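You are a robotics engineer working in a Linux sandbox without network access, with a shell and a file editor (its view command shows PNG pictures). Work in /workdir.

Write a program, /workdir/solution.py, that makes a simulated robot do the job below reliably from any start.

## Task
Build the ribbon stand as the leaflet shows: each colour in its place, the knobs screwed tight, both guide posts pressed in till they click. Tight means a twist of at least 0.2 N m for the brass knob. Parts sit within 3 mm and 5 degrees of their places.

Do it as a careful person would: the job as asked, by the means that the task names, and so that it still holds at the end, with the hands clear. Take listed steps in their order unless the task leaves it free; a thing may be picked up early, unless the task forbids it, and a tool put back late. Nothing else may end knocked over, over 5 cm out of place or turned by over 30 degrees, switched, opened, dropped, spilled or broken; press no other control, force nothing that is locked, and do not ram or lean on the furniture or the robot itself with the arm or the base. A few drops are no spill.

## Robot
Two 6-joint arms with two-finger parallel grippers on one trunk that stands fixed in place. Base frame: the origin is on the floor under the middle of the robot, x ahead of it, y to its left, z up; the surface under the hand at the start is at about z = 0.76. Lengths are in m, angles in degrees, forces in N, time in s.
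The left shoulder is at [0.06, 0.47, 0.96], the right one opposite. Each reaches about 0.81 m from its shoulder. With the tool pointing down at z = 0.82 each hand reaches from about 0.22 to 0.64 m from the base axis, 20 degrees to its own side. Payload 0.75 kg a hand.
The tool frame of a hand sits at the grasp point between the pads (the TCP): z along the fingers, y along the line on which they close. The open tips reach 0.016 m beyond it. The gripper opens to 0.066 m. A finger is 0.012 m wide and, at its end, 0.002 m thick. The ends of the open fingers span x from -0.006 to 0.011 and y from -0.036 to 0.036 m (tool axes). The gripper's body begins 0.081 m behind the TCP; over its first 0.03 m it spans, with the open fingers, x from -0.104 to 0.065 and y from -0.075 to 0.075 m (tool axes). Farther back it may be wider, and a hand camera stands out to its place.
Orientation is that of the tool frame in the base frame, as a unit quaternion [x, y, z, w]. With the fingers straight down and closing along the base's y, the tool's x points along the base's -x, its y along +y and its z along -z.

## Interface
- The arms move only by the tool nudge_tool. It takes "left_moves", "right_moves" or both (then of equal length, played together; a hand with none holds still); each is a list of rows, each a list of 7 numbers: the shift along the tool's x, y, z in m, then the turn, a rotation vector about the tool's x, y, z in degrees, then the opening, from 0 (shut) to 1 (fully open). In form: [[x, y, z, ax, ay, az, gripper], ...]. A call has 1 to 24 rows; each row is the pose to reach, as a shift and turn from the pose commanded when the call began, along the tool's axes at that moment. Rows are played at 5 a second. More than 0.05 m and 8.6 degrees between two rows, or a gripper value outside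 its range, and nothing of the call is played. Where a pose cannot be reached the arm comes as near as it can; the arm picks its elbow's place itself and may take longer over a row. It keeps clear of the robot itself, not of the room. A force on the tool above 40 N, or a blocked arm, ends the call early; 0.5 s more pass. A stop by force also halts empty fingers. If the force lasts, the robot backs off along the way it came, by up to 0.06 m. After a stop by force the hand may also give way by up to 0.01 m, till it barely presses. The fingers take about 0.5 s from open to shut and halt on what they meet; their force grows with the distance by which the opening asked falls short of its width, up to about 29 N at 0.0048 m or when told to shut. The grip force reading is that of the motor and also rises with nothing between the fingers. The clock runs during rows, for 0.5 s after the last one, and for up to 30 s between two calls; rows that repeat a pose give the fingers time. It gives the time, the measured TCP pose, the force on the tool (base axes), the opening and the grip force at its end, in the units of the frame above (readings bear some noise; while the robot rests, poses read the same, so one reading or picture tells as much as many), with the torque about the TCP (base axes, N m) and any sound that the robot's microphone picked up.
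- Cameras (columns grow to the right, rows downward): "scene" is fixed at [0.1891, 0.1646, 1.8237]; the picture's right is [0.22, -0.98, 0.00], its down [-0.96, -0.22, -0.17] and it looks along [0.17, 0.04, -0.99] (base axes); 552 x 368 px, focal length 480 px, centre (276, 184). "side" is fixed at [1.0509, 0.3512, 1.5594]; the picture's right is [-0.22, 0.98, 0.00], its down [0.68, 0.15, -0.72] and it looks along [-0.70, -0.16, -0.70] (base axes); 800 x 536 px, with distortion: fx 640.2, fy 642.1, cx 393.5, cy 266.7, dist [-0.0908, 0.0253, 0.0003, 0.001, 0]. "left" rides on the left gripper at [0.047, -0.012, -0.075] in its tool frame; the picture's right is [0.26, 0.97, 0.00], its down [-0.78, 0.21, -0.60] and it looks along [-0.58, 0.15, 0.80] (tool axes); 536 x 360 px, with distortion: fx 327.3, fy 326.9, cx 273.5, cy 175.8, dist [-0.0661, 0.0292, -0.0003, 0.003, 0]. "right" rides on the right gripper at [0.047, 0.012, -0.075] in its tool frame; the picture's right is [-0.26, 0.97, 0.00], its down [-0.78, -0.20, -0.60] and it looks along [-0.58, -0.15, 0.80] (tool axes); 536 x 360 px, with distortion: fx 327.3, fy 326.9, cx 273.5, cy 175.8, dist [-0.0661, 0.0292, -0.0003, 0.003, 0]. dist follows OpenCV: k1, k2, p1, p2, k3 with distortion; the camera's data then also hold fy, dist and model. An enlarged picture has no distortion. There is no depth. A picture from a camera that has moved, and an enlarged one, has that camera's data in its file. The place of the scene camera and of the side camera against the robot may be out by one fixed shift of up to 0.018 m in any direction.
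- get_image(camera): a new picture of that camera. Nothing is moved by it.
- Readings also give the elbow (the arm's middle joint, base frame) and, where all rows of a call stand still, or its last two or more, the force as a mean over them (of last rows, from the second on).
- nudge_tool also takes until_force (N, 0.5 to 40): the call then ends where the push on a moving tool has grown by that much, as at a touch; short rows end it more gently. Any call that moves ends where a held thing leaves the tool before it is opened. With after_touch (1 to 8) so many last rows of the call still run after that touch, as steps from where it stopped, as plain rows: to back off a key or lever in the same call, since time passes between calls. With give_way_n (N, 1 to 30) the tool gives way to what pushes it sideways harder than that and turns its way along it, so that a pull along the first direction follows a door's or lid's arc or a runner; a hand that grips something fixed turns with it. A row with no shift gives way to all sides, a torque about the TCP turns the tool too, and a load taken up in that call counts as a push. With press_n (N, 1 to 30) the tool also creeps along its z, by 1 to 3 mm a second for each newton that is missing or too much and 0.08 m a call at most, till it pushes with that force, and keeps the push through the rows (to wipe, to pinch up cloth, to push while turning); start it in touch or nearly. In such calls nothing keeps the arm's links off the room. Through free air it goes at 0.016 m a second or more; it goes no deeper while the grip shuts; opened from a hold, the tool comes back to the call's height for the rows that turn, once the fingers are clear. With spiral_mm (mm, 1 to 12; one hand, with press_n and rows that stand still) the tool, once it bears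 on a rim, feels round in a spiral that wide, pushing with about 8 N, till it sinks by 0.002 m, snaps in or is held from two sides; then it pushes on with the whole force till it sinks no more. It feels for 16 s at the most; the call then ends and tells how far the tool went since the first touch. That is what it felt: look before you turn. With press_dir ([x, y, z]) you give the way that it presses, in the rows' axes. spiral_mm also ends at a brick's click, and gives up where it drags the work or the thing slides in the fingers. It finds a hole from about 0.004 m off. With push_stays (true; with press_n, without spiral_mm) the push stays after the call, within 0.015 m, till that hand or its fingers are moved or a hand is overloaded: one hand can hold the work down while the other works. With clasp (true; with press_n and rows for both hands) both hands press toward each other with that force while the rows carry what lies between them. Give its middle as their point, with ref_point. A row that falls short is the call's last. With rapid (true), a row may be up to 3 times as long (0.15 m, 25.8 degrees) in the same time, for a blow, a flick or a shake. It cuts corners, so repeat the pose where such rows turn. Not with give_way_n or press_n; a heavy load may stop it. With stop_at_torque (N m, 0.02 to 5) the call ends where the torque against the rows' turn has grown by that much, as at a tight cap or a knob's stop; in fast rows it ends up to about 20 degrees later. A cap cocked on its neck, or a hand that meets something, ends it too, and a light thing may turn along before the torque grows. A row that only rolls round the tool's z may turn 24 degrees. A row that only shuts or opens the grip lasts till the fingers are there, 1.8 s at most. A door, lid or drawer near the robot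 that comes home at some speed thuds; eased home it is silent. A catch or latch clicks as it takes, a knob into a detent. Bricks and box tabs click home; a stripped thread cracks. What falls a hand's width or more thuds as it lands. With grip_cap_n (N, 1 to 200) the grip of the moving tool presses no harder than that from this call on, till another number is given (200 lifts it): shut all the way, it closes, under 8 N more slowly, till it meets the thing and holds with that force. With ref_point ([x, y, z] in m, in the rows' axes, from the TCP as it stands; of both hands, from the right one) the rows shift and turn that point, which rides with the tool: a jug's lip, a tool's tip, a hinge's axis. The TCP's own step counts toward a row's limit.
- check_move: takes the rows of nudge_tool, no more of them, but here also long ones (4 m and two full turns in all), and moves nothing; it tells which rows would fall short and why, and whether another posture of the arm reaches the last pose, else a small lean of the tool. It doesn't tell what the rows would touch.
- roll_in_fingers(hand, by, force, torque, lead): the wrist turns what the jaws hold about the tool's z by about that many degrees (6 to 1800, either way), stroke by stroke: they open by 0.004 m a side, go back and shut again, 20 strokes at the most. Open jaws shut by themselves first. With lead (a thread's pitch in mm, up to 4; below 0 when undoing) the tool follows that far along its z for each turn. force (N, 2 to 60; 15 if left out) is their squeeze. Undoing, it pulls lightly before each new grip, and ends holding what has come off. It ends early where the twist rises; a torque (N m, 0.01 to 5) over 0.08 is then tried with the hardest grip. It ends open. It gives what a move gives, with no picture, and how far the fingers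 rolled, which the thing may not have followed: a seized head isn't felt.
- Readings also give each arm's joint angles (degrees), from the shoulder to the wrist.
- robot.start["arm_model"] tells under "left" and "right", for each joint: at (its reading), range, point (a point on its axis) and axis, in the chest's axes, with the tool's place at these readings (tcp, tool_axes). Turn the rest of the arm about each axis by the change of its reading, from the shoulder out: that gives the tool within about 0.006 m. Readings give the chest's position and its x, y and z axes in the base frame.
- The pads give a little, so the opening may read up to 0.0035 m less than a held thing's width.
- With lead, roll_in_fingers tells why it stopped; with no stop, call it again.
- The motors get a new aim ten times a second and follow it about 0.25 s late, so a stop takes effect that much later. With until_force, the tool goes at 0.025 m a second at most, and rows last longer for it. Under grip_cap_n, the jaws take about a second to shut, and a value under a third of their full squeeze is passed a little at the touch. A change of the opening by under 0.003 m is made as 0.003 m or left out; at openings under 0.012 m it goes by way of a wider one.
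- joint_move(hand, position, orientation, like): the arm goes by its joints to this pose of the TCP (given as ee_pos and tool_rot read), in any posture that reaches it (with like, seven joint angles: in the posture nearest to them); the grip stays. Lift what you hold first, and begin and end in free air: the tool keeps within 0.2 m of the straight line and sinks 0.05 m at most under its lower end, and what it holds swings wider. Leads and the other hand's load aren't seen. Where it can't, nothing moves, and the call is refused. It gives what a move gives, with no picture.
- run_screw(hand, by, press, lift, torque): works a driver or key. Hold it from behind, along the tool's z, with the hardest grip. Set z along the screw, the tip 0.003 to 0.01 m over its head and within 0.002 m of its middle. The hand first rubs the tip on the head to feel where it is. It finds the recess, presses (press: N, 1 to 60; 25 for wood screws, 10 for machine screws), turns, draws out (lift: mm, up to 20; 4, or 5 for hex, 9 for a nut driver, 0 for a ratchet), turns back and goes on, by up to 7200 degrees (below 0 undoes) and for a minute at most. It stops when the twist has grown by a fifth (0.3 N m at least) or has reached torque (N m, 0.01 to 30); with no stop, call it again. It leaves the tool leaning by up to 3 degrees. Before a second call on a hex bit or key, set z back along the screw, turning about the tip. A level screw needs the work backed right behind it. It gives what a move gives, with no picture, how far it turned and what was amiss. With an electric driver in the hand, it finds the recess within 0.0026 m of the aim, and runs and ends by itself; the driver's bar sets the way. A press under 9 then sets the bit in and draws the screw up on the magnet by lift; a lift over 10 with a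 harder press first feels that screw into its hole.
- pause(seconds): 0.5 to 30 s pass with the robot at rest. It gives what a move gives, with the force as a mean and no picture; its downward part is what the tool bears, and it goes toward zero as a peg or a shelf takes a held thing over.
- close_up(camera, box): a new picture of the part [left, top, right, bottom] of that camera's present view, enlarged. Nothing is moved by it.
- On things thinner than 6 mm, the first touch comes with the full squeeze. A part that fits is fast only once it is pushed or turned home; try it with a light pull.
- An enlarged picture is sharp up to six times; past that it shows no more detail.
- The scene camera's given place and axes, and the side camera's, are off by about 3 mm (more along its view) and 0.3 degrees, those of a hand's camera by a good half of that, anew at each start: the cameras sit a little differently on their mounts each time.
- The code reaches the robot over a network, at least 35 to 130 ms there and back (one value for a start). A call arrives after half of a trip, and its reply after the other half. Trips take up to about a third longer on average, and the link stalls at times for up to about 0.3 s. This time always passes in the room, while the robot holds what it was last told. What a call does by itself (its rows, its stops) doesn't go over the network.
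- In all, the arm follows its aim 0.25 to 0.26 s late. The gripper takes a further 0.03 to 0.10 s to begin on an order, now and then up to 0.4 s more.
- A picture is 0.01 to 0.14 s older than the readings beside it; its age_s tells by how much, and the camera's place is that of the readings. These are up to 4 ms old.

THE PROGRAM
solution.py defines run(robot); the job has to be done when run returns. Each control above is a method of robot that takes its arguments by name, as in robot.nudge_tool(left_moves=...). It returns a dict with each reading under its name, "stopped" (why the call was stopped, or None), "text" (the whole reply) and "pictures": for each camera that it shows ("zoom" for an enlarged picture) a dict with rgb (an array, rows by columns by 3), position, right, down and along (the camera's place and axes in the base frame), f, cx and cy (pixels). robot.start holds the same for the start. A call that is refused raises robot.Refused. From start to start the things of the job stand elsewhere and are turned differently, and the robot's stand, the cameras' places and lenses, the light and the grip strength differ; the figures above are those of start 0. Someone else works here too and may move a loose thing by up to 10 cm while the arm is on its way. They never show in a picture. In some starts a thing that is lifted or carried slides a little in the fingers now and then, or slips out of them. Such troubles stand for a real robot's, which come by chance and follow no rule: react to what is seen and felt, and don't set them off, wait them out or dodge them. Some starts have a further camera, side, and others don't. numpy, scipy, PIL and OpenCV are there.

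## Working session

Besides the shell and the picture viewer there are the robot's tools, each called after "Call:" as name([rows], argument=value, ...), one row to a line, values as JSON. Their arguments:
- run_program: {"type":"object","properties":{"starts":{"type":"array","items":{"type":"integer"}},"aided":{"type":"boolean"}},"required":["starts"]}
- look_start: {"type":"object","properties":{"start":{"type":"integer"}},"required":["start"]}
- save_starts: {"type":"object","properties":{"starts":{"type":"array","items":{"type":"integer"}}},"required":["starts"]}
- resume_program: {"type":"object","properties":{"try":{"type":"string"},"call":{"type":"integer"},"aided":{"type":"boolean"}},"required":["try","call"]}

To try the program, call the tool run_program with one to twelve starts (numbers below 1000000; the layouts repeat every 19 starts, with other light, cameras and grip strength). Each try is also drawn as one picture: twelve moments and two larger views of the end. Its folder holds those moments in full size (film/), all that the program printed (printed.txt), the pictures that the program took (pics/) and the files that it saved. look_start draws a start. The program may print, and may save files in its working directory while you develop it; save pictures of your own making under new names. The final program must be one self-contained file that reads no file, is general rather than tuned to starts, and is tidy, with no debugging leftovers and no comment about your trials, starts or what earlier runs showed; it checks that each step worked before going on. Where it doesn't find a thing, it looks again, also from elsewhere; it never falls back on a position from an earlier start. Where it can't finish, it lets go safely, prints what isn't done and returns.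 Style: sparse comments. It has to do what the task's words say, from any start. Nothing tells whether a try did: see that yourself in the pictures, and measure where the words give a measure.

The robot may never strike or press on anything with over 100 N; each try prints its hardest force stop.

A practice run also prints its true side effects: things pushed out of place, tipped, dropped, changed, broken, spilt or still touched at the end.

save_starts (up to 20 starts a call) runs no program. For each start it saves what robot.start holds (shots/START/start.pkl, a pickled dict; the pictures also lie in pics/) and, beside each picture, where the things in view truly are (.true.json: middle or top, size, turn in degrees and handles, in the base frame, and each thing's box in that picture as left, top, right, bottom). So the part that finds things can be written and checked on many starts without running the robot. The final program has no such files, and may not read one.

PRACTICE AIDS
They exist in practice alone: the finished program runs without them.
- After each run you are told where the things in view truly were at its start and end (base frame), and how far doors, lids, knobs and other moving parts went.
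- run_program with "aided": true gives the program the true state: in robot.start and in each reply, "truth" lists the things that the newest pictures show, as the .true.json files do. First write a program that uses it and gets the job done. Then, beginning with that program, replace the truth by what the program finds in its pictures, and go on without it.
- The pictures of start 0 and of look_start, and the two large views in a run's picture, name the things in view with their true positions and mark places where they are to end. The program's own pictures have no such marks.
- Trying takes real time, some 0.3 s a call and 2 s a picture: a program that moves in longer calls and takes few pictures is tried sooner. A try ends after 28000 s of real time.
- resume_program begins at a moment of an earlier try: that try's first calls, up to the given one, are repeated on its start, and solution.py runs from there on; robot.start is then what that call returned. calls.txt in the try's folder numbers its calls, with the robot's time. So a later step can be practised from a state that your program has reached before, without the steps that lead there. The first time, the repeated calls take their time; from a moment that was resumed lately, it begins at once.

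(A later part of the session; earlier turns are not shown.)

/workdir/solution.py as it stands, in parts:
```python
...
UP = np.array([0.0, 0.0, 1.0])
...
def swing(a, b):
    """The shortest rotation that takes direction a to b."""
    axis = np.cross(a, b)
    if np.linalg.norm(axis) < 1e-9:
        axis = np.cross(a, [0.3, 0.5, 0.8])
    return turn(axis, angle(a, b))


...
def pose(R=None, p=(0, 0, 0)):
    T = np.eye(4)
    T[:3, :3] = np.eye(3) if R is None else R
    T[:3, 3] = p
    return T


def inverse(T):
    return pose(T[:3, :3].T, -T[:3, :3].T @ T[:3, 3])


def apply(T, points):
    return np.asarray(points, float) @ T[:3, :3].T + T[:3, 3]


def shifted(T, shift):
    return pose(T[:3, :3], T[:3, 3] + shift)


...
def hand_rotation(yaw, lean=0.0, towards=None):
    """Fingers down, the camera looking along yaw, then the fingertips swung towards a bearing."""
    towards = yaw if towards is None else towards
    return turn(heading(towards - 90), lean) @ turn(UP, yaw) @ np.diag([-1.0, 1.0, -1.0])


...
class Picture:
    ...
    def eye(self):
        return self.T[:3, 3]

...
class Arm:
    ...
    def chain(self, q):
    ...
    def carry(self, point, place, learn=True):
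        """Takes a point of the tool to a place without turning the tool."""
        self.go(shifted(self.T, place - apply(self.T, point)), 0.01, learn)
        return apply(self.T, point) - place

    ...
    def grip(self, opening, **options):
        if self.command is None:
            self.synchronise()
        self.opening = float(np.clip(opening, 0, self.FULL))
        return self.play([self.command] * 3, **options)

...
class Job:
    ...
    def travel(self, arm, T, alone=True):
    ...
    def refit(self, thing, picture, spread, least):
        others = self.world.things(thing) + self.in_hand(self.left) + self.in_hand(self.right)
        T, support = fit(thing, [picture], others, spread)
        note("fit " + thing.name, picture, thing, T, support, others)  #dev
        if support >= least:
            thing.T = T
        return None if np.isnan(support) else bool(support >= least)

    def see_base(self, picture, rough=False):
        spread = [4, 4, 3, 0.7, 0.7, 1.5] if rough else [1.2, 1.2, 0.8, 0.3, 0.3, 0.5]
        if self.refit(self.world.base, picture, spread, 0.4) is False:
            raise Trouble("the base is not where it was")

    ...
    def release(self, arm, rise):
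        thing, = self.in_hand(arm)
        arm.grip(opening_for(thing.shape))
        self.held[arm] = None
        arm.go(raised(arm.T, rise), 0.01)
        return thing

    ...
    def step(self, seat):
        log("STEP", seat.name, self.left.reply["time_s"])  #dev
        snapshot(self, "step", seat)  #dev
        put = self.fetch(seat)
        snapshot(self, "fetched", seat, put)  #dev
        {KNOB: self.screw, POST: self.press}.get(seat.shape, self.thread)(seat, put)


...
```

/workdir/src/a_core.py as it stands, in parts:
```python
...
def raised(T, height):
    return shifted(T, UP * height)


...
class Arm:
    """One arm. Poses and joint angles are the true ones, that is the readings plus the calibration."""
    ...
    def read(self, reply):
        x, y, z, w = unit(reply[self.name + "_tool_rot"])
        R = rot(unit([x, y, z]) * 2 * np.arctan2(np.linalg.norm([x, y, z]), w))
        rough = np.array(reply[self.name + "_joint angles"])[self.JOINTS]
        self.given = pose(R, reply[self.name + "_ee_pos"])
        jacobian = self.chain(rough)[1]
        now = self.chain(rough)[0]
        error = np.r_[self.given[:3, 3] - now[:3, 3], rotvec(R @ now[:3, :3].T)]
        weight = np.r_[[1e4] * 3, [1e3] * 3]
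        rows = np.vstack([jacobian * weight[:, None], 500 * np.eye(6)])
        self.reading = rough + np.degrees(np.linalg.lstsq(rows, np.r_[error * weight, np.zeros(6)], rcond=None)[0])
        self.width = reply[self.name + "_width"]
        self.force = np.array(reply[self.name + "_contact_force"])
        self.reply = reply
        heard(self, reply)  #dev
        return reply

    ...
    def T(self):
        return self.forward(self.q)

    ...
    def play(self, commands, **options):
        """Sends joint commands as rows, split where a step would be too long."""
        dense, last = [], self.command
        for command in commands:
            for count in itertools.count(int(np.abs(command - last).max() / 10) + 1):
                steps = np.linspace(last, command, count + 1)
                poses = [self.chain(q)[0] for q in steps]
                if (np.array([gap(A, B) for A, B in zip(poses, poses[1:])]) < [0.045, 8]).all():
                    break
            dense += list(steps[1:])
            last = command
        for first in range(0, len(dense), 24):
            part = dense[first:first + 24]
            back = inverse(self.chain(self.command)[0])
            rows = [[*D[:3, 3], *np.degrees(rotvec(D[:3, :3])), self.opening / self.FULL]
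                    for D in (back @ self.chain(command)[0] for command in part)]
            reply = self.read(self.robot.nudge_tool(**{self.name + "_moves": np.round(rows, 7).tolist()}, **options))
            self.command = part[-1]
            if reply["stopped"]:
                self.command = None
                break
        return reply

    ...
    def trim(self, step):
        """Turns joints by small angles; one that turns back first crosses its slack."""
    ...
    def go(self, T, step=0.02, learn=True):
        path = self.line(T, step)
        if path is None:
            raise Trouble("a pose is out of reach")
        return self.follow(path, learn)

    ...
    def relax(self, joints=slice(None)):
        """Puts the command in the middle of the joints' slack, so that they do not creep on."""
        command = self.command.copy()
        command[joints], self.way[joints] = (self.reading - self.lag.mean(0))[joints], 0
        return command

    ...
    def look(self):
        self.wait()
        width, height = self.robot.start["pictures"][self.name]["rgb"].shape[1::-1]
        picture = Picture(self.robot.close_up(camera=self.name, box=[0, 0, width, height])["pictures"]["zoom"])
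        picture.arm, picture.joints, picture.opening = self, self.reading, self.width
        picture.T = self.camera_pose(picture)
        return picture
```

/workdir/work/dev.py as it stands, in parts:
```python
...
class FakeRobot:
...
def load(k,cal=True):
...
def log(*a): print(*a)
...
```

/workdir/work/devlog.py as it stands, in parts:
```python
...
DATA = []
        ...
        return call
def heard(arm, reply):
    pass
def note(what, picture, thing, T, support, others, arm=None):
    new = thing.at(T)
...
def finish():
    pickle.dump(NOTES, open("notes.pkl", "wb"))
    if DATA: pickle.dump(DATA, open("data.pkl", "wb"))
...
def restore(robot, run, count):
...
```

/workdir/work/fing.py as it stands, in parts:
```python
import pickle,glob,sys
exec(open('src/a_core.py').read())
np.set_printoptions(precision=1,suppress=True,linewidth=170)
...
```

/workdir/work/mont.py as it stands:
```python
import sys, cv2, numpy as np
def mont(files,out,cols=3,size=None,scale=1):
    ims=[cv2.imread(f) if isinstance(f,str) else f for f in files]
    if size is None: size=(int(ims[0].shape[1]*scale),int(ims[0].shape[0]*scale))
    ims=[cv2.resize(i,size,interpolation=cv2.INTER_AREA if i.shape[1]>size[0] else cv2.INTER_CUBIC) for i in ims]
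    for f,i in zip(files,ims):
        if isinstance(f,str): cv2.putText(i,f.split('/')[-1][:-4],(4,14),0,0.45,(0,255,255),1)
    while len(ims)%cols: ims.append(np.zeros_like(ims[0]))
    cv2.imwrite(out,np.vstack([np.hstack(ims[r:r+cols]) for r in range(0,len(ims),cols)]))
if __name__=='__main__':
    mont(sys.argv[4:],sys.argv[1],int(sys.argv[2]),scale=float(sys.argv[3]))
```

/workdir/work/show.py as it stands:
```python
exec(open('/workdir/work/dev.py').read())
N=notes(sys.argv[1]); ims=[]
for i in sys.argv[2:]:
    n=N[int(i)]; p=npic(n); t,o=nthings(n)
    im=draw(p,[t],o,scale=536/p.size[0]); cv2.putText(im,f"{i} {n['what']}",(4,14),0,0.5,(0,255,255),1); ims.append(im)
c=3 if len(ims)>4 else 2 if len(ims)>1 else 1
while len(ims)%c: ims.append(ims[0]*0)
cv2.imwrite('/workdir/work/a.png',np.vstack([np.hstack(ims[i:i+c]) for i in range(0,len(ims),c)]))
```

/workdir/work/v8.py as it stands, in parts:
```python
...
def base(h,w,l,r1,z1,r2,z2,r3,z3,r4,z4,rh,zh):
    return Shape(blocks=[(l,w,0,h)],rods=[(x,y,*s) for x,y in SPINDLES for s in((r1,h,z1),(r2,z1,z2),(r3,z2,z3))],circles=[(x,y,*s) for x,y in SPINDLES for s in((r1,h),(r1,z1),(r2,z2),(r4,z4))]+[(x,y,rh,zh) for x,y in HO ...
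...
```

View /workdir/work/a.png

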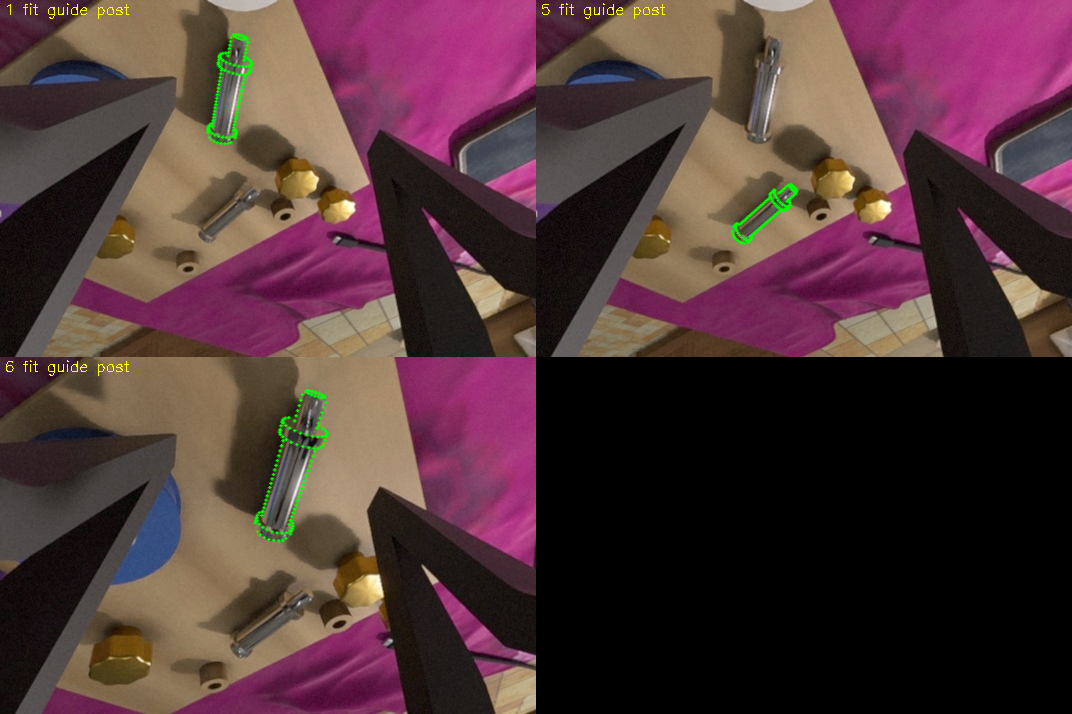

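```bash
cd /workdir; python - <<'EOF'
s=open('work/devlog.py').read()
s=s.replace('''def heard(arm, reply):
    pass
''','''VERBOSE = [False]
def heard(arm, reply):
    pass
def played(arm):
    if arm.command is not None:
        DATA.append((arm.name, arm.robot.count, arm.robot.time, arm.reading, arm.command, arm.force, arm.reply[arm.name + "_ft_torque"], arm.T, arm.lag.copy()))
        if VERBOSE[0]: log("      ", arm.robot.count, "q", arm.reading, "lag", arm.reading - arm.command, "F", arm.force, np.round(1000 * arm.T[:3, 3], 1), "w %.1f" % (1000 * arm.width))
''')
open('work/devlog.py','w').write(s)
s=open('src/a_core.py').read()
s=s.replace('''            self.command = part[-1]
''','''            self.command = part[-1]
            played(self)  #dev
''').replace("        heard(self, reply)  #dev\n","")
open('src/a_core.py','w').write(s)
EOF
cat >> work/dev.py <<'EOF'
def played(*a): pass
def snapshot(*a): pass
def keep(*a): pass
EOF
cat > work/t2.py <<'EOF'
def run(robot):
    job, (seat,) = restore(robot, "020_start1913", 112)
    VERBOSE[0] = True
    arm = job.left
    old = arm.settle
    class Done(Exception): pass
    def settle(T, point, tolerance=0.0005):
        if tolerance == 0.0008:
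            keep("down", arm.look())
            log(arm.lag)
            for k in range(5):
                arm.trim(np.array([0, 0.3, 0, 0, 0, 0]))
            keep("down", arm.look())
            arm.play([arm.relax()] * 3)
            arm.go(raised(arm.T, 0.03))
            for k in range(4):
                arm.go(raised(arm.T, -0.003))
            for k in range(4):
                arm.play([arm.command] * 5)
            arm.play([arm.relax()] * 3)
            for k in range(4):
                arm.play([arm.command] * 5)
            for k in range(4):
                arm.play([arm.command + [0, 0, 0, 0, (-1) ** k, 0]] * 2)
            raise Done()
        old(T, point, tolerance)
    arm.settle = settle
    try:
        job.step(seat)
    except Exception:
        log(traceback.format_exc())
    finish()
EOF
cat src/*.py work/devlog.py work/t2.py > solution.py
```

```text
(no output)
```

Call:
resume_program(try="020_start1913", call=112)

```text
start 1913: the program ran to its end; ended at 205 s after 0 calls; force stops 0; side effects: none; picture: runs/021_start1913/film.png
truly, at the start (base frame, m): ribbon stand base middle [0.472, 0.291, 0.808], turned 25.0 degrees; spacer ring middle [0.507, 0.806, 0.765], turned 127.0 degrees; wide red reel middle [0.342, 0.627, 0.782], turned 0.0 degrees; narrow white reel middle [0.559, 0.125, 0.776], turned -175.0 degrees; spacer ring middle [0.425, 0.713, 0.773], turned 33.0 degrees; wide yellow reel middle [0.363, 0.487, 0.782], turned 7.0 degrees; narrow purple reel middle [0.372, 0.105, 0.776], turned -93.0 degrees; spacer ring middle [0.486, 0.478, 0.771], turned 14.0 degrees; wide green reel middle [0.338, 0.758, 0.782], turned 37.0 degrees; narrow blue reel middle [0.452, 0.101, 0.776], turned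 -93.0 degrees; top bar middle [0.494, 0.625, 0.781], turned -90.0 degrees; brass knob middle [0.395, 0.038, 0.778], turned 172.0 degrees; brass knob middle [0.525, -0.053, 0.778], turned -18.0 degrees; brass knob middle [0.515, -0.004, 0.778], turned 96.0 degrees; guide post middle [0.46, -0.005, 0.776], turned -168.0 degrees; guide post middle [0.515, 0.071, 0.776], turned -136.0 degrees
truly, at the end (base frame, m): ribbon stand base middle [0.472, 0.291, 0.808], turned 25.0 degrees; spacer ring middle [0.507, 0.806, 0.765], turned 127.0 degrees; wide red reel middle [0.342, 0.627, 0.782], turned 0.0 degrees; narrow white reel middle [0.559, 0.125, 0.776], turned -175.0 degrees; spacer ring middle [0.425, 0.713, 0.773], turned 33.0 degrees; wide yellow reel middle [0.363, 0.487, 0.782], turned 7.0 degrees; narrow purple reel middle [0.372, 0.105, 0.776], turned -93.0 degrees; spacer ring middle [0.486, 0.478, 0.771], turned 14.0 degrees; wide green reel middle [0.338, 0.758, 0.782], turned 37.0 degrees; narrow blue reel middle [0.452, 0.101, 0.776], turned -93.0 degrees; top bar middle [0.494, 0.625, 0.781], turned -90.0 degrees; brass knob middle [0.395, 0.038, 0.778], turned 172.0 degrees; brass knob middle [0.525, -0.053, 0.778], turned -18.0 degrees; brass knob middle [0.515, -0.004, 0.778], turned 96.0 degrees; guide post middle [0.46, -0.005, 0.776], turned -168.0 degrees; guide post middle [0.515, 0.071, 0.776], turned -136.0 degrees
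```

```bash
cd /workdir; cat runs/021_start1913/log.txt | cut -c1-200
```

```text
STEP guide post 204.2
Traceback (most recent call last):
  File "solution.py", line 1695, in run
    job.step(seat)
    ~~~~~~~~^^^^^^
  File "solution.py", line 1582, in step
    snapshot(self, "step", seat)  #dev
    ~~~~~~~~^^^^^^^^^^^^^^^^^^^^
  File "solution.py", line 1656, in snapshot
    b = io.BytesIO(); P(b).dump((job, extra))
                      ~~~~~~~~~^^^^^^^^^^^^^^
AttributeError: Can't get local object 'run.<locals>.settle'
```

```bash
cd /workdir; echo 'snapshot = lambda *a: None' >> work/t2.py; cat src/*.py work/devlog.py work/t2.py > solution.py
```

```text
(no output)
```

Call:
resume_program(try="020_start1913", call=112)

```text
start 1913: the program ran to its end; ended at 263 s after 42 calls; force stops 0; side effects: none; picture: runs/022_start1913/film.png
truly, at the start (base frame, m): ribbon stand base middle [0.472, 0.291, 0.808], turned 25.0 degrees; spacer ring middle [0.507, 0.806, 0.765], turned 127.0 degrees; wide red reel middle [0.342, 0.627, 0.782], turned 0.0 degrees; narrow white reel middle [0.559, 0.125, 0.776], turned -175.0 degrees; spacer ring middle [0.425, 0.713, 0.773], turned 33.0 degrees; wide yellow reel middle [0.363, 0.487, 0.782], turned 7.0 degrees; narrow purple reel middle [0.372, 0.105, 0.776], turned -93.0 degrees; spacer ring middle [0.486, 0.478, 0.771], turned 14.0 degrees; wide green reel middle [0.338, 0.758, 0.782], turned 37.0 degrees; narrow blue reel middle [0.452, 0.101, 0.776], turned -93.0 degrees; top bar middle [0.494, 0.625, 0.781], turned -90.0 degrees; brass knob middle [0.395, 0.038, 0.778], turned 172.0 degrees; brass knob middle [0.525, -0.053, 0.778], turned -18.0 degrees; brass knob middle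 [0.515, -0.004, 0.778], turned 96.0 degrees; guide post middle [0.46, -0.005, 0.776], turned -168.0 degrees; guide post middle [0.515, 0.071, 0.776], turned -136.0 degrees
truly, at the end (base frame, m): ribbon stand base middle [0.472, 0.291, 0.808], turned 25.0 degrees; spacer ring middle [0.507, 0.806, 0.765], turned 127.0 degrees; wide red reel middle [0.342, 0.627, 0.782], turned 0.0 degrees; narrow white reel middle [0.56, 0.124, 0.776], turned -175.0 degrees; spacer ring middle [0.425, 0.713, 0.773], turned 33.0 degrees; wide yellow reel middle [0.363, 0.487, 0.782], turned 7.0 degrees; narrow purple reel middle [0.373, 0.105, 0.776], turned -93.0 degrees; spacer ring middle [0.486, 0.478, 0.771], turned 14.0 degrees; wide green reel middle [0.338, 0.758, 0.782], turned 37.0 degrees; narrow blue reel middle [0.453, 0.1, 0.776], turned -93.0 degrees; top bar middle [0.494, 0.625, 0.781], turned -90.0 degrees; brass knob middle [0.396, 0.038, 0.778], turned 172.0 degrees; brass knob middle [0.525, -0.053, 0.778], turned -18.0 degrees; brass knob middle [0.515, -0.005, 0.778], turned 96.0 degrees; guide post middle [0.46, -0.003, 0.776], turned 102.0 degrees; guide post middle [0.518, 0.069, 0.776], turned -47.0 degrees
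```

```bash
cd /workdir; cat runs/022_start1913/log.txt | cut -c1-200
```

```text
STEP guide post 204.2
       113 q [ 0.08 16.49 92.32  4.26 70.4  49.11] lag [-0.25  0.09 -0.02  0.18  0.18 -0.21] F [1.4 0.7 3.5] [488.2 460.7 934.6] w 66.1
       114 q [31.22 25.13 93.78  4.1  60.73 65.08] lag [-0.06  0.19  0.12 -0.05  0.14 -0.15] F [-0.3  0.2  3.8] [435.8 232.5 861.5] w 66.1
  #0 fit base 0.69 [-0.9  0.7  1. ] [-0.2 -0.2 -0. ] 
  relay left -90 6.0 [359.99   5.01 775.6 ]
       117 q [ 35.58  36.63  63.3    7.3   67.62 -69.75] lag [-0.16  0.33  0.93 -0.15 -0.02  0.3 ] F [-12.5   9.2  -1.8] [506.7 124.7 918.2] w 66.1
       118 q [ 36.48  46.64  57.33   8.15  60.46 -97.21] lag [-0.15 -0.02  1.05  0.09 -0.04 -0.18] F [-2.6  2.5  2.6] [530.5  93.  857.4] w 66.1
  #1 fit guide post 0.53 [-1.5  0.6 -1.4] [ 0.6 -0.6 -0. ] 
  #2 fit white reel nan [-1.5  0.9 -0.1] [ 0.1 -0.1  0. ] 
  #3 fit blue reel nan [0. 0. 0.] [0. 0. 0.] 
  #4 fit knob 0.58 [-1.4  1.3 -0.3] [ 0.2 -0.5 -0.2] 
  #5 fit guide post 0.61 [-1.9 -1.3 -2.1] [ 1.3 -6.4  2.2] 
       121 q [ 39.1   48.22  64.09   6.02  52.63 -94.3 ] lag [ 0.04  0.3   0.29 -0.15 -0.04 -0.08] F [ 2.4 -2.2  3.5] [509.   84.3 807.8] w 66.1
  #6 fit guide post 0.67 [-0.  -0.2 -0.3] [ 0.1 -0.1  0.1] 
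       124 q [ 39.1   49.49  62.71   6.04  52.39 -93.93] lag [ 0.05  0.54  0.56 -0.11  0.26  0.06] F [-9.2  7.   2.5] [512.6  81.3 802.8] w 29.1
    settle [-0.25  0.3   0.  ] 0.1
       125 q [ 39.08  51.76  61.22   6.11  51.55 -94.03] lag [-0.1  -0.04  0.86 -0.06  0.27 -0.05] F [-13.3  10.5   5.8] [515.9  78.5 788.4] w 29.1
    down [0.28 0.57 3.88]
       126 q [ 39.08  51.83  61.11   6.12  51.53 -94.14] lag [ 0.12 -0.34  0.35 -0.05  0.25 -0.16] F [-5.4  2.9  9.7] [516.3  78.2 788.3] w 29.1
    trimmed [0.66 0.27 3.77]
  #7 down
[[ 0.27  1.95  0.75 -0.01 -0.02 -0.03]
 [-0.03  0.41  0.18 -0.05 -0.27 -0.11]]
       129 q [ 39.08  51.88  61.13   6.11  51.36 -94.14] lag [ 0.14 -0.59  0.46 -0.05  0.07 -0.17] F [-12.5   9.5  11.1] [516.5  78.  787.8] w 29.1
       130 q [ 39.07  52.04  60.81   6.15  51.65 -94.07] lag [ 0.11 -0.73  0.14 -0.02  0.37 -0.09] F [-15.   11.5  13.2] [516.7  77.9 787.7] w 29.4
       131 q [ 39.03  52.34  60.15   6.26  51.92 -94.11] lag [ 0.09 -0.73 -0.19  0.09  0.64 -0.13] F [-14.1  11.4  14. ] [518.1  76.8 788. ] w 29.4
       132 q [ 39.06  52.56  59.73   6.1   51.93 -93.84] lag [ 0.15 -0.81  0.04 -0.07  0.65  0.14] F [-15.   11.6  15.6] [519.4  75.9 788.1] w 29.4
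       133 q [ 39.03  52.83  59.25   6.22  51.86 -93.86] lag [ 0.1  -0.84 -0.01  0.06  0.58  0.11] F [-13.4  10.3  16. ] [520.9  74.6 788.1] w 29.4
  #8 down
       136 q [ 39.04  52.95  58.96   6.23  51.98 -93.85] lag [ 0.13  1.27  0.23 -0.03 -0.04 -0.05] F [-8.5  5.4  1.5] [521.4  74.  788.4] w 29.1
       137 q [ 38.84  51.56  57.9    6.23  55.71 -93.85] lag [-0.06  3.19  0.61  0.1  -0.09 -0.29] F [-0.6 -0.1 -5.3] [520.2  77.3 805.9] w 29.1
       138 q [ 38.81  52.45  57.57   6.24  55.73 -93.83] lag [-0.09  1.03 -0.24  0.1   0.37 -0.26] F [-13.7  10.4   3.2] [519.7  78.1 798.4] w 29.1
       139 q [ 38.8   53.2   57.54   6.29  55.49 -93.86] lag [-0.11  0.89  0.06  0.14  0.09 -0.26] F [-12.2   9.6   2.7] [518.9  78.9 791. ] w 29.1
       140 q [ 38.78  53.5   57.54   6.3   55.19 -93.9 ] lag [-0.13  0.43  0.12  0.14  0.02 -0.28] F [-9.8  7.2  3.4] [519.   78.9 788. ] w 29.1
       141 q [ 38.77  53.52  57.52   6.3   55.18 -93.9 ] lag [-0.13  0.15  0.11  0.13  0.31 -0.27] F [-10.9   8.2   6.6] [519.1  79.  787.9] w 29.1
       142 q [ 38.78  53.56  57.45   6.3   55.22 -93.9 ] lag [-0.13  0.19  0.03  0.13  0.35 -0.27] F [-9.8  7.7  6.7] [519.2  78.8 787.8] w 29.1
       143 q [ 38.78  53.58  57.41   6.3   55.22 -93.89] lag [-0.13  0.2  -0.    0.13  0.35 -0.26] F [-9.1  7.3  6.2] [519.3  78.8 787.8] w 29.1
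       144 q [ 38.78  53.62  57.35   6.3   55.24 -93.89] lag [-0.13  0.24 -0.07  0.13  0.37 -0.26] F [-8.2  6.9  7.8] [519.4  78.7 787.8] w 29.1
       145 q [ 38.78  53.65  57.29   6.3   55.27 -93.89] lag [-0.13  0.28 -0.13  0.13  0.4  -0.26] F [-8.   6.7  7.3] [519.5  78.6 787.8] w 29.1
       146 q [ 38.75  53.65  56.86   6.39  55.96 -94.  ] lag [ 0.1   1.47 -0.01  0.06  0.6  -0.18] F [-10.2   8.3   0.5] [519.4  78.6 789.7] w 29.1
       147 q [ 38.74  53.65  56.82   6.36  55.9  -93.92] lag [ 0.09  1.47 -0.05  0.04  0.54 -0.1 ] F [-8.8  5.5  0. ] [519.8  78.4 790. ] w 29.1
       148 q [ 38.7   53.64  56.78   6.36  55.95 -93.95] lag [ 0.05  1.47 -0.09  0.03  0.59 -0.13] F [-4.3  2.5  0.5] [520.1  78.7 790.2] w 29.1
       149 q [ 38.69  53.67  56.71   6.36  55.99 -93.95] lag [ 0.04  1.49 -0.15  0.03  0.63 -0.13] F [-3.2  1.5  0.2] [520.3  78.7 790.3] w 29.1
       150 q [ 38.67  53.68  56.68   6.36  56.01 -93.96] lag [ 0.02  1.5  -0.19  0.03  0.65 -0.14] F [-3.   2.   0.5] [520.5  78.8 790.4] w 29.1
       151 q [ 38.68  53.65  56.84   6.35  56.17 -93.96] lag [ 0.02  1.47 -0.03  0.03 -0.19 -0.14] F [ 0.1 -2.1 -0.9] [519.5  79.7 789.6] w 29.1
       152 q [ 38.62  53.66  56.82   6.52  56.12 -94.16] lag [-0.03  1.48 -0.04  0.19  0.76 -0.34] F [-1.1  0.   0.8] [519.8  79.6 789.7] w 29.1
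       153 q [ 38.6   53.68  56.83   6.59  56.62 -94.1 ] lag [-0.05  1.5  -0.04  0.26  0.26 -0.28] F [-6.2  3.4 -1. ] [518.4  80.7 789.1] w 29.1
       154 q [ 38.61  53.64  56.89   6.26  55.76 -93.83] lag [-0.05  1.46  0.02 -0.07  0.4  -0.01] F [ 1.5 -1.3  1.2] [521.1  79.7 789.9] w 29.1
Traceback (most recent call last):
  File "solution.py", line 1695, in run
    job.step(seat)
    ~~~~~~~~^^^^^^
  File "solution.py", line 1583, in step
    put = self.fetch(seat)
  File "solution.py", line 1438, in fetch
    self.hand_over(thing)
    ~~~~~~~~~~~~~~^^^^^^^
  File "solution.py", line 1376, in hand_over
    post = self.relay(post, right, wanted[:1] + wanted[4:5])
  File "solution.py", line 1342, in relay
    self.pick(arm, thing, hold, tool)
    ~~~~~~~~~^^^^^^^^^^^^^^^^^^^^^^^^
  File "solution.py", line 1265, in pick
    arm.settle(tool, tips, 0.0008)
    ~~~~~~~~~~^^^^^^^^^^^^^^^^^^^^
  File "solution.py", line 1691, in settle
    raise Done()
<run_path>.run.<locals>.Done
```

```bash
cd /workdir; cat > work/t2.py <<'EOF'
def run(robot):
    job, (seat,) = restore(robot, "020_start1913", 112)
    arm = job.left
    try:
        for place in ([0.52, 0.09, 0.93], [0.42, 0.3, 0.95]):
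            job.travel(arm, pose(swing(-UP, [0.15, -0.15, -1]) @ hand_rotation(50), place))
            for j in (1, 2):
                out = []
                for step, rows in [(1, 3)] * 3 + [(0, 3)] * 2 + [(-1, 3)] * 6 + [(0, 3)] * 2 + [(0.3, 2)] * 12 + [(0, 10)] + [(-4, 2), (0, 3), (0, 10), (4, 2), (0, 3), (0, 10)]:
                    arm.play([arm.command + step * np.eye(6)[j]] * rows)
                    out.append("%+g:%.2f/%.2f" % (step, arm.reading[j], (arm.reading - arm.command)[j]))
                log(j, " ".join(out))
                arm.play([arm.command - 0.6 * np.eye(6)[j]])
    except Exception:
        log(traceback.format_exc())
    finish()
snapshot = lambda *a: None
EOF
cat src/*.py work/devlog.py work/t2.py > solution.py
```

```text
(no output)
```

Call:
resume_program(try="020_start1913", call=112)

```text
start 1913: the program ran to its end; ended at 373 s after 135 calls; force stops 0; side effects: none; picture: runs/023_start1913/film.png
truly, at the start (base frame, m): ribbon stand base middle [0.472, 0.291, 0.808], turned 25.0 degrees; spacer ring middle [0.507, 0.806, 0.765], turned 127.0 degrees; wide red reel middle [0.342, 0.627, 0.782], turned 0.0 degrees; narrow white reel middle [0.559, 0.125, 0.776], turned -175.0 degrees; spacer ring middle [0.425, 0.713, 0.773], turned 33.0 degrees; wide yellow reel middle [0.363, 0.487, 0.782], turned 7.0 degrees; narrow purple reel middle [0.372, 0.105, 0.776], turned -93.0 degrees; spacer ring middle [0.486, 0.478, 0.771], turned 14.0 degrees; wide green reel middle [0.338, 0.758, 0.782], turned 37.0 degrees; narrow blue reel middle [0.452, 0.101, 0.776], turned -93.0 degrees; top bar middle [0.494, 0.625, 0.781], turned -90.0 degrees; brass knob middle [0.395, 0.038, 0.778], turned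 172.0 degrees; brass knob middle [0.525, -0.053, 0.778], turned -18.0 degrees; brass knob middle [0.515, -0.004, 0.778], turned 96.0 degrees; guide post middle [0.46, -0.005, 0.776], turned -168.0 degrees; guide post middle [0.515, 0.071, 0.776], turned -136.0 degrees
truly, at the end (base frame, m): ribbon stand base middle [0.472, 0.291, 0.808], turned 25.0 degrees; spacer ring middle [0.507, 0.806, 0.765], turned 127.0 degrees; wide red reel middle [0.342, 0.627, 0.782], turned 0.0 degrees; narrow white reel middle [0.559, 0.125, 0.776], turned -175.0 degrees; spacer ring middle [0.425, 0.713, 0.773], turned 33.0 degrees; wide yellow reel middle [0.363, 0.487, 0.782], turned 7.0 degrees; narrow purple reel middle [0.372, 0.105, 0.776], turned -93.0 degrees; spacer ring middle [0.486, 0.478, 0.771], turned 14.0 degrees; wide green reel middle [0.338, 0.758, 0.782], turned 37.0 degrees; narrow blue reel middle [0.452, 0.101, 0.776], turned -93.0 degrees; top bar middle [0.494, 0.625, 0.781], turned -90.0 degrees; brass knob middle [0.395, 0.038, 0.778], turned 172.0 degrees; brass knob middle [0.525, -0.053, 0.778], turned -18.0 degrees; brass knob middle [0.515, -0.004, 0.778], turned 96.0 degrees; guide post middle [0.46, -0.005, 0.776], turned -168.0 degrees; guide post middle [0.515, 0.071, 0.776], turned -136.0 degrees
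```

```bash
cd /workdir; cat runs/023_start1913/log.txt
```

```text
1 +1:46.83/0.91 +1:47.59/0.67 +1:48.43/0.51 +0:48.48/0.55 +0:48.51/0.58 -1:48.52/1.60 -1:48.52/2.60 -1:48.19/3.27 -1:47.02/3.10 -1:46.10/3.18 -1:45.19/3.27 +0:45.11/3.19 +0:45.09/3.17 +0.3:45.08/2.86 +0.3:45.03/2.51 +0.3:45.04/2.22 +0.3:45.00/1.88 +0.3:44.97/1.55 +0.3:44.96/1.24 +0.3:44.98/0.96 +0.3:44.98/0.66 +0.3:44.97/0.34 +0.3:45.49/0.56 +0.3:45.94/0.72 +0.3:46.04/0.52 +0:46.09/0.56 -4:45.26/3.74 +0:45.25/3.73 +0:45.18/3.66 +4:46.16/0.64 +0:46.27/0.75 +0:46.30/0.78
2 +1:44.54/-1.12 +1:45.39/-1.27 +1:47.04/-0.63 +0:47.05/-0.61 +0:47.08/-0.59 -1:46.90/0.23 -1:45.92/0.25 -1:44.99/0.33 -1:43.41/-0.25 -1:42.78/0.11 -1:41.91/0.24 +0:41.90/0.23 +0:41.88/0.21 +0.3:41.84/-0.13 +0.3:42.48/0.22 +0.3:42.63/0.06 +0.3:42.56/-0.31 +0.3:43.01/-0.15 +0.3:43.32/-0.14 +0.3:43.36/-0.41 +0.3:44.10/0.03 +0.3:44.12/-0.25 +0.3:44.12/-0.54 +0.3:44.73/-0.23 +0.3:45.12/-0.15 +0:45.23/-0.04 -4:41.17/-0.09 +0:41.13/-0.14 +0:41.00/-0.26 +4:45.20/-0.07 +0:45.10/-0.17 +0:45.03/-0.24
1 +1:3.92/1.19 +1:3.91/0.18 +1:4.55/-0.18 +0:4.59/-0.14 +0:4.70/-0.04 -1:4.71/0.98 -1:4.67/1.93 -1:3.86/2.13 -1:2.84/2.10 -1:1.65/1.92 -1:0.75/2.02 +0:0.74/2.01 +0:0.69/1.95 +0.3:0.64/1.60 +0.3:0.64/1.30 +0.3:0.65/1.01 +0.3:0.61/0.68 +0.3:0.63/0.39 +0.3:0.69/0.16 +0.3:1.17/0.33 +0.3:1.20/0.06 +0.3:1.71/0.28 +0.3:1.76/0.03 +0.3:2.26/0.22 +0.3:2.43/0.09 +0:2.44/0.10 -4:0.46/2.13 +0:0.43/2.10 +0:0.38/2.04 +4:2.11/-0.22 +0:2.16/-0.18 +0:2.19/-0.15
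2 +1:109.02/-0.09 +1:109.94/-0.17 +1:110.69/-0.42 +0:110.77/-0.34 +0:110.77/-0.34 -1:110.48/0.37 -1:109.55/0.43 -1:108.71/0.60 -1:107.59/0.47 -1:106.55/0.44 -1:105.50/0.38 +0:105.45/0.34 +0:105.40/0.29 +0.3:105.42/0.01 +0.3:105.42/-0.29 +0.3:105.72/-0.30 +0.3:105.89/-0.42 +0.3:106.38/-0.24 +0.3:106.81/-0.10 +0.3:107.15/-0.06 +0.3:107.18/-0.33 +0.3:107.30/-0.51 +0.3:107.76/-0.35 +0.3:108.20/-0.21 +0.3:108.37/-0.34 +0:108.36/-0.36 -4:105.39/0.68 +0:105.19/0.47 +0:105.07/0.36 +4:108.50/-0.21 +0:108.58/-0.13 +0:108.69/-0.03
```

```bash
cd /workdir; cat > work/t2.py <<'EOF'
def run(robot):
    job, (seat, put) = restore(robot, "020_start1921", 168)
    arm, world = job.left, job.world
    try:
        post = job.release(arm, 0.03)
        picture = arm.look()
        job.see_base(picture)
        post.T = world.base.T @ seat.T
        job.refit(post, picture, [0.5, 0.5, 2, 3, 3, 1], 0.4)
        log("local", 1000 * (apply(inverse(world.base.T), post.T[:3, 3]) - seat.T[:3, 3]))
        tip, top = np.array([0.003, 0, 0.016]), apply(post.T, [0, 0, 0.057])
        arm.grip(0.003)
        arm.carry(tip, top + UP * 0.005)
        arm.settle(shifted(arm.T, top + UP * 0.005 - apply(arm.T, tip)), tip)
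        log(1000 * arm.carry(tip, top - UP * 0.002, learn=False))
        for k in range(12):
            jac = arm.chain(arm.q)[1]
            tau = jac[:3].T @ -UP + jac[3:].T @ np.cross(arm.T[:3, :3] @ tip, -UP)
            r = arm.play([arm.command + 3 * tau / [3, 4.6, 4, 0.6, 0.65, 0.18]] * 2)
            log(k, "lag", arm.command - arm.reading if arm.command is not None else None, arm.force, r["left_ft_torque"], np.round(1000 * (apply(arm.T, tip) - top), 1))
            if r["stopped"] or arm.force[2] > 35: break
        arm.play([arm.relax()] * 3)
        arm.opening = 0.03
        arm.go(raised(arm.T, 0.02))
        picture = arm.look()
        job.see_base(picture)
        job.refit(post, picture, [0.5, 0.5, 2, 3, 3, 1], 0.4)
        log("local", 1000 * (apply(inverse(world.base.T), post.T[:3, 3]) - seat.T[:3, 3]))
    except Exception:
        log(traceback.format_exc())
    finish()
snapshot = lambda *a: None
EOF
cat src/*.py work/devlog.py work/t2.py > solution.py
```

```text
(no output)
```

Call:
resume_program(try="020_start1921", call=168)

```text
start 1921: the program ran to its end; ended at 340 s after 24 calls; force stops 0; side effects: none; picture: runs/024_start1921/film.png
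truly, at the start (base frame, m): ribbon stand base middle [0.405, 0.278, 0.808], turned 172.0 degrees; spacer ring middle [0.395, 0.618, 0.773], turned 71.0 degrees; wide red reel middle [0.318, 0.608, 0.782], turned -90.0 degrees; narrow white reel middle [0.507, 0.086, 0.776], turned 35.0 degrees; spacer ring middle [0.39, 0.8, 0.765], turned 166.0 degrees; wide yellow reel middle [0.271, 0.741, 0.781], turned -125.0 degrees; narrow purple reel middle [0.341, -0.076, 0.775], turned -144.0 degrees; spacer ring middle [0.401, 0.476, 0.773], turned 47.0 degrees; wide green reel middle [0.362, 0.687, 0.782], turned -90.0 degrees; narrow blue reel middle [0.4, 0.094, 0.776], turned -90.0 degrees; top bar middle [0.448, 0.608, 0.781], turned -90.0 degrees; brass knob middle [0.286, 0.038, 0.778], turned 148.0 degrees; brass knob middle [0.317, 0.111, 0.778], turned 28.0 degrees; brass knob middle [0.339, 0.058, 0.778], turned -135.0 degrees; guide post middle [0.435, -0.01, 0.776], turned 66.0 degrees; guide post middle [0.473, -0.117, 0.768], turned 97.0 degrees
truly, at the end (base frame, m): ribbon stand base middle [0.405, 0.278, 0.808], turned 172.0 degrees; spacer ring middle [0.395, 0.618, 0.773], turned 71.0 degrees; wide red reel middle [0.318, 0.608, 0.782], turned -90.0 degrees; narrow white reel middle [0.507, 0.086, 0.776], turned 35.0 degrees; spacer ring middle [0.39, 0.8, 0.765], turned 166.0 degrees; wide yellow reel middle [0.271, 0.741, 0.781], turned -125.0 degrees; narrow purple reel middle [0.341, -0.076, 0.775], turned -144.0 degrees; spacer ring middle [0.401, 0.476, 0.773], turned 47.0 degrees; wide green reel middle [0.362, 0.687, 0.782], turned -90.0 degrees; narrow blue reel middle [0.4, 0.094, 0.776], turned -90.0 degrees; top bar middle [0.448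, 0.608, 0.781], turned -90.0 degrees; brass knob middle [0.286, 0.038, 0.778], turned 148.0 degrees; brass knob middle [0.317, 0.111, 0.778], turned 28.0 degrees; brass knob middle [0.339, 0.058, 0.778], turned -135.0 degrees; guide post middle [0.451, 0.312, 0.8], turned 122.0 degrees; guide post middle [0.473, -0.117, 0.768], turned 97.0 degrees
```

```bash
cd /workdir; cat runs/024_start1921/log.txt
```

```text
  #0 fit base 0.69 [-0.5 -0.1  0.1] [-0.1  0.1  0. ] 
  #1 fit guide post 0.67 [ 0.4 -0.2  1.5] [ 0.2  0.1 -0. ] 
local [-0.37  0.07  1.55]
    settle [ 0.74 -0.63 -0.17] 0.0
    settle [ 0.75 -0.71 -0.17] -0.31
    settle [-0.83  0.19 -0.33] 0.0
    settle [ 0.37 -0.25 -0.16] 0.0
[0.67 0.02 2.52]
0 lag [0.03 0.61 0.09 0.03 0.1  0.06] [ 3.4 -1.2 14.3] [0.14, 0.36, 0.01] [0.7 0.1 0.2]
  HEARD 180 328.1 ['heard: snap'] {'heard': 'snap'}
1 lag [0.02 0.82 0.13 0.06 0.27 0.02] [ 3.9 -1.5 13.7] [0.14, 0.3, -0.02] [-0.1  0.5 -0.9]
2 lag [ 0.03  1.13  0.24 -0.04  0.5   0.06] [ 7.2 -2.2 17.4] [0.18, 0.33, -0.04] [-0.   0.4 -1. ]
3 lag [ 0.03  1.35  0.49 -0.    0.49  0.02] [ 0.8  0.  17.1] [0.02, -0.21, -0.02] [-0.1  0.6 -1.1]
4 lag [ 0.03  1.63  0.68 -0.05  0.54 -0.06] [ 2.   0.2 18. ] [0.03, -0.23, -0.03] [-0.2  0.6 -1.1]
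5 lag [ 0.04  1.9   0.88 -0.1   0.61 -0.04] [ 2.1  0.7 21.6] [0.04, -0.16, -0.02] [-0.2  0.5 -1.1]
6 lag [ 0.03  2.16  1.07 -0.06  0.7  -0.13] [ 7.1 -2.6 25.4] [-0.03, 0.12, 0.02] [-0.2  0.6 -1.2]
7 lag [-0.    2.43  1.25 -0.03  0.8  -0.18] [ 7.3 -2.5 27. ] [-0.05, 0.01, 0.03] [-0.3  0.7 -1.3]
8 lag [ 0.08  2.72  1.38 -0.27  0.96  0.03] [13.2 -4.6 31.4] [0.15, 0.25, -0.04] [-0.3  0.7 -1.4]
9 lag [ 0.09  3.    1.57 -0.3   1.04  0.04] [12.7 -4.1 35.8] [0.01, 0.24, 0.04] [-0.3  0.8 -1.4]
  #2 fit base 0.71 [-0.1  0.4  0.1] [-0.   0.   0.1] 
  #3 fit guide post 0.69 [ 0.1  0.4 -1.4] [ 0.3  0.4 -0. ] 
local [-0.43  0.02  0.09]
```

```bash
cd /workdir; grep -v "settle" runs/019_start1935/log.txt | sed -n '/STEP knob/,/#19/p' | cut -c1-170; python work/show.py 019_start1935 14 15 16 17 18 19
```

```text
STEP knob 254.5
  plan 0 0.0
  #9 fit knob 0.74 [0.2 1.4 0.1] [0.9 1.6 1.2] 
  #10 fit purple reel 0.67 [-0.4  2.6  1. ] [ 2.2 -0.2  0. ] 
  #11 fit blue reel 0.65 [1.4 1.8 0.7] [-0.5 -0.8 -0. ] 
  #12 fit knob 0.75 [-0.1  0.7  0.6] [ 1.7  1.1 -0.4] 
  #13 fit knob 0.64 [ 1.7  0.7 -0.3] [ 0.2  1.  -0.3] 
  #14 fit knob 0.74 [-0.5  0.1  0.3] [0.5 0.  0.2] 
    down [ 0.34  0.73 -0.03]
  gripped 0.0261 25.9
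  #15 held knob 0.81 [ 0.2  0.4 -1.1] [-0.4  2.9  1. ] G [ 0.9  0.4 19. ] [-0.04 -0.01 -1.  ] w 26.1
  #16 held knob 0.69 [ 0.4  0.  -0.4] [-0.1  2.1 -0.5] G [ 1.6  0.5 18.5] [-0.08 -0.01 -1.  ] w 26.1
  #17 fit base 0.48 [ 0.6 -0.1 -0.5] [ 0.  -0.2 -0.1] 
    on stud [ 3.62 -1.86  9.42]
     turned 166 j6 -165.1 lag 0.29 tq -0.00 w 25.5 [ 1.3 -1.   0.2]
     back j6 164.7 lag -0.42 tq 0.08 w 40.5 [ 2.  -1.4  0.5]
  #18 knob 0.53 [-2.4 -1.3  0.6] [  0.6  -0.2 -13.4] G [ 1.7 -1.8  8.6] [ 0.05 -0.01 -1.  ] w 40.5
      local [ 2.03  0.98 10.41] spin 29.7 in hand 44.4
     turned 495 j6 -164.6 lag 0.64 tq -0.08 w 26.1 [ 3.1  1.8 19.6]
     back j6 165.0 lag -0.04 tq -0.02 w 40.2 [ 3.6  2.3 20.3]
  #19 knob 0.53 [-0.6 -0.4  1.7] [  1.6  -0.5 -25.3] G [-0.9  1.8 30. ] [ 0.06 -0.02 -1.  ] w 40.2
```

View /workdir/work/a.png

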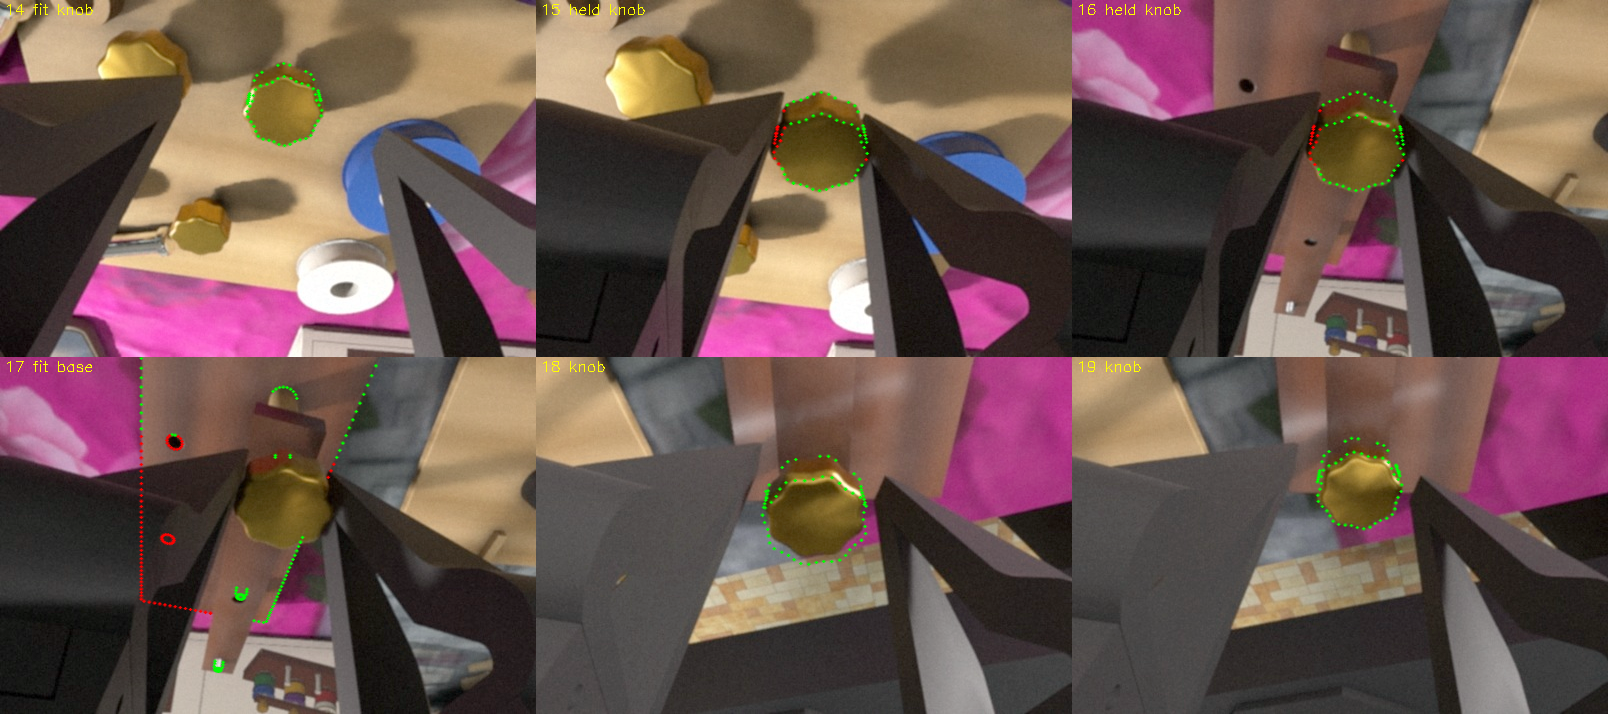

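```bash
cd /workdir; cat > work/k1.py <<'EOF'
exec(open('/workdir/work/dev.py').read())
start=pickle.load(open('/workdir/runs/020_start1913/ref.pkl','rb'))['start']
arm=Arm(FakeRobot(start),'left')
D=pickle.load(open('/workdir/runs/023_start1913/data.pkl','rb'))
X=np.array([d[3]-d[4] for d in D]); Y=np.array([(arm.chain(d[3])[1].T@np.r_[d[5],d[6]]) for d in D]); Q=np.array([d[3] for d in D])
for far in (True,False):
  m=(Q[:,1]>25)==far
  for j in range(6):
    a=np.polyfit(X[m,j],Y[m,j],1); print(far,j,a,np.std(np.polyval(a,X[m,j])-Y[m,j]).round(2),np.ptp(X[m,j]).round(2))
for k in range(2,36): print(X[k,1].round(2),Y[k,1].round(2),end=' | ')
print()
for k in range(36,68): print(X[k,2].round(2),Y[k,2].round(2),end=' | ')
EOF
python work/k1.py
```

```text
True 0 [0.33 0.01] 0.4 0.26
True 1 [-0.03  0.29] 1.94 3.42
True 2 [2.16 0.57] 2.96 2.13
True 3 [ 0.04 -0.04] 0.12 0.33
True 4 [ 1.78 -0.32] 2.29 1.06
True 5 [ 0.04 -0.01] 0.02 0.38
False 0 [ 1.26 -0.15] 0.25 0.27
False 1 [ 0.9 -0.8] 0.75 2.42
False 2 [ 4.71 -0.28] 1.23 1.19
False 3 [0.3  0.05] 0.12 0.44
False 4 [ 1.59 -0.37] 0.92 0.63
False 5 [ 0.01 -0.  ] 0.03 0.55
0.91 2.6 | 0.67 1.19 | 0.51 -1.67 | 0.55 -1.0 | 0.58 -1.58 | 1.6 -0.54 | 2.6 0.07 | 3.27 -0.16 | 3.1 -1.95 | 3.18 2.92 | 3.27 -0.35 | 3.19 -0.49 | 3.17 0.4 | 2.86 1.24 | 2.51 0.73 | 2.22 -2.16 | 1.88 1.64 | 1.55 -1.17 | 1.24 0.64 | 0.96 -2.13 | 0.66 1.36 | 0.34 -0.91 | 0.56 2.22 | 0.72 2.27 | 0.52 -0.82 | 0.56 -0.59 | 3.74 -0.13 | 3.73 -0.44 | 3.66 -0.17 | 0.64 -2.51 | 0.75 -2.34 | 0.78 -1.62 | 1.57 2.64 | 1.59 -2.21 | 
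-1.27 0.38 | -0.63 -3.18 | -0.61 -3.11 | -0.59 -2.46 | 0.23 3.87 | 0.25 3.93 | 0.33 3.83 | -0.25 4.39 | 0.11 4.08 | 0.24 1.63 | 0.23 1.52 | 0.21 1.03 | -0.13 3.58 | 0.22 -3.86 | 0.06 3.09 | -0.31 -3.75 | -0.15 -3.59 | -0.14 -3.33 | -0.41 5.01 | 0.03 -3.79 | -0.25 0.64 | -0.54 4.68 | -0.23 -3.48 | -0.15 -3.49 | -0.04 -2.89 | -0.09 4.31 | -0.14 4.2 | -0.26 2.81 | -0.07 1.66 | -0.17 2.09 | -0.24 1.59 | -0.6 4.5 | 
```

```bash
cd /workdir; sed -i 's/np.r_\[d\[5\],d\[6\]\]/np.r_[d[5],0,0,0]/' work/k1.py; python work/k1.py
```

```text
True 0 [0.35 0.01] 0.41 0.26
True 1 [-0.05  0.29] 2.12 3.42
True 2 [2.19 0.54] 3.13 2.13
True 3 [ 0.12 -0.01] 0.13 0.33
True 4 [ 1.98 -0.4 ] 2.44 1.06
True 5 [-0.01  0.  ] 0.0 0.38
False 0 [ 1.22 -0.15] 0.25 0.27
False 1 [ 0.91 -0.83] 0.8 2.42
False 2 [ 4.55 -0.3 ] 1.34 1.19
False 3 [0.43 0.07] 0.12 0.44
False 4 [ 1.71 -0.43] 0.95 0.63
False 5 [ 0. -0.] 0.0 0.55
0.91 2.81 | 0.67 1.42 | 0.51 -1.93 | 0.55 -1.18 | 0.58 -1.79 | 1.6 -0.7 | 2.6 0.22 | 3.27 -0.22 | 3.1 -2.22 | 3.18 3.18 | 3.27 -0.62 | 3.19 -0.71 | 3.17 0.21 | 2.86 1.24 | 2.51 0.91 | 2.22 -2.37 | 1.88 1.83 | 1.55 -1.26 | 1.24 0.88 | 0.96 -2.37 | 0.66 1.46 | 0.34 -1.06 | 0.56 2.41 | 0.72 2.49 | 0.52 -1.1 | 0.56 -0.78 | 3.74 -0.34 | 3.73 -0.65 | 3.66 -0.38 | 0.64 -2.75 | 0.75 -2.57 | 0.78 -1.82 | 1.57 2.88 | 1.59 -2.47 | 
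-1.27 0.61 | -0.63 -3.4 | -0.61 -3.32 | -0.59 -2.67 | 0.23 3.98 | 0.25 4.08 | 0.33 3.76 | -0.25 4.63 | 0.11 4.29 | 0.24 1.55 | 0.23 1.42 | 0.21 0.97 | -0.13 3.81 | 0.22 -4.13 | 0.06 3.32 | -0.31 -3.96 | -0.15 -3.85 | -0.14 -3.54 | -0.41 5.25 | 0.03 -4.06 | -0.25 0.77 | -0.54 4.94 | -0.23 -3.72 | -0.15 -3.74 | -0.04 -3.09 | -0.09 4.57 | -0.14 4.43 | -0.26 2.95 | -0.07 1.86 | -0.17 2.34 | -0.24 1.77 | -0.6 4.72 | 
```

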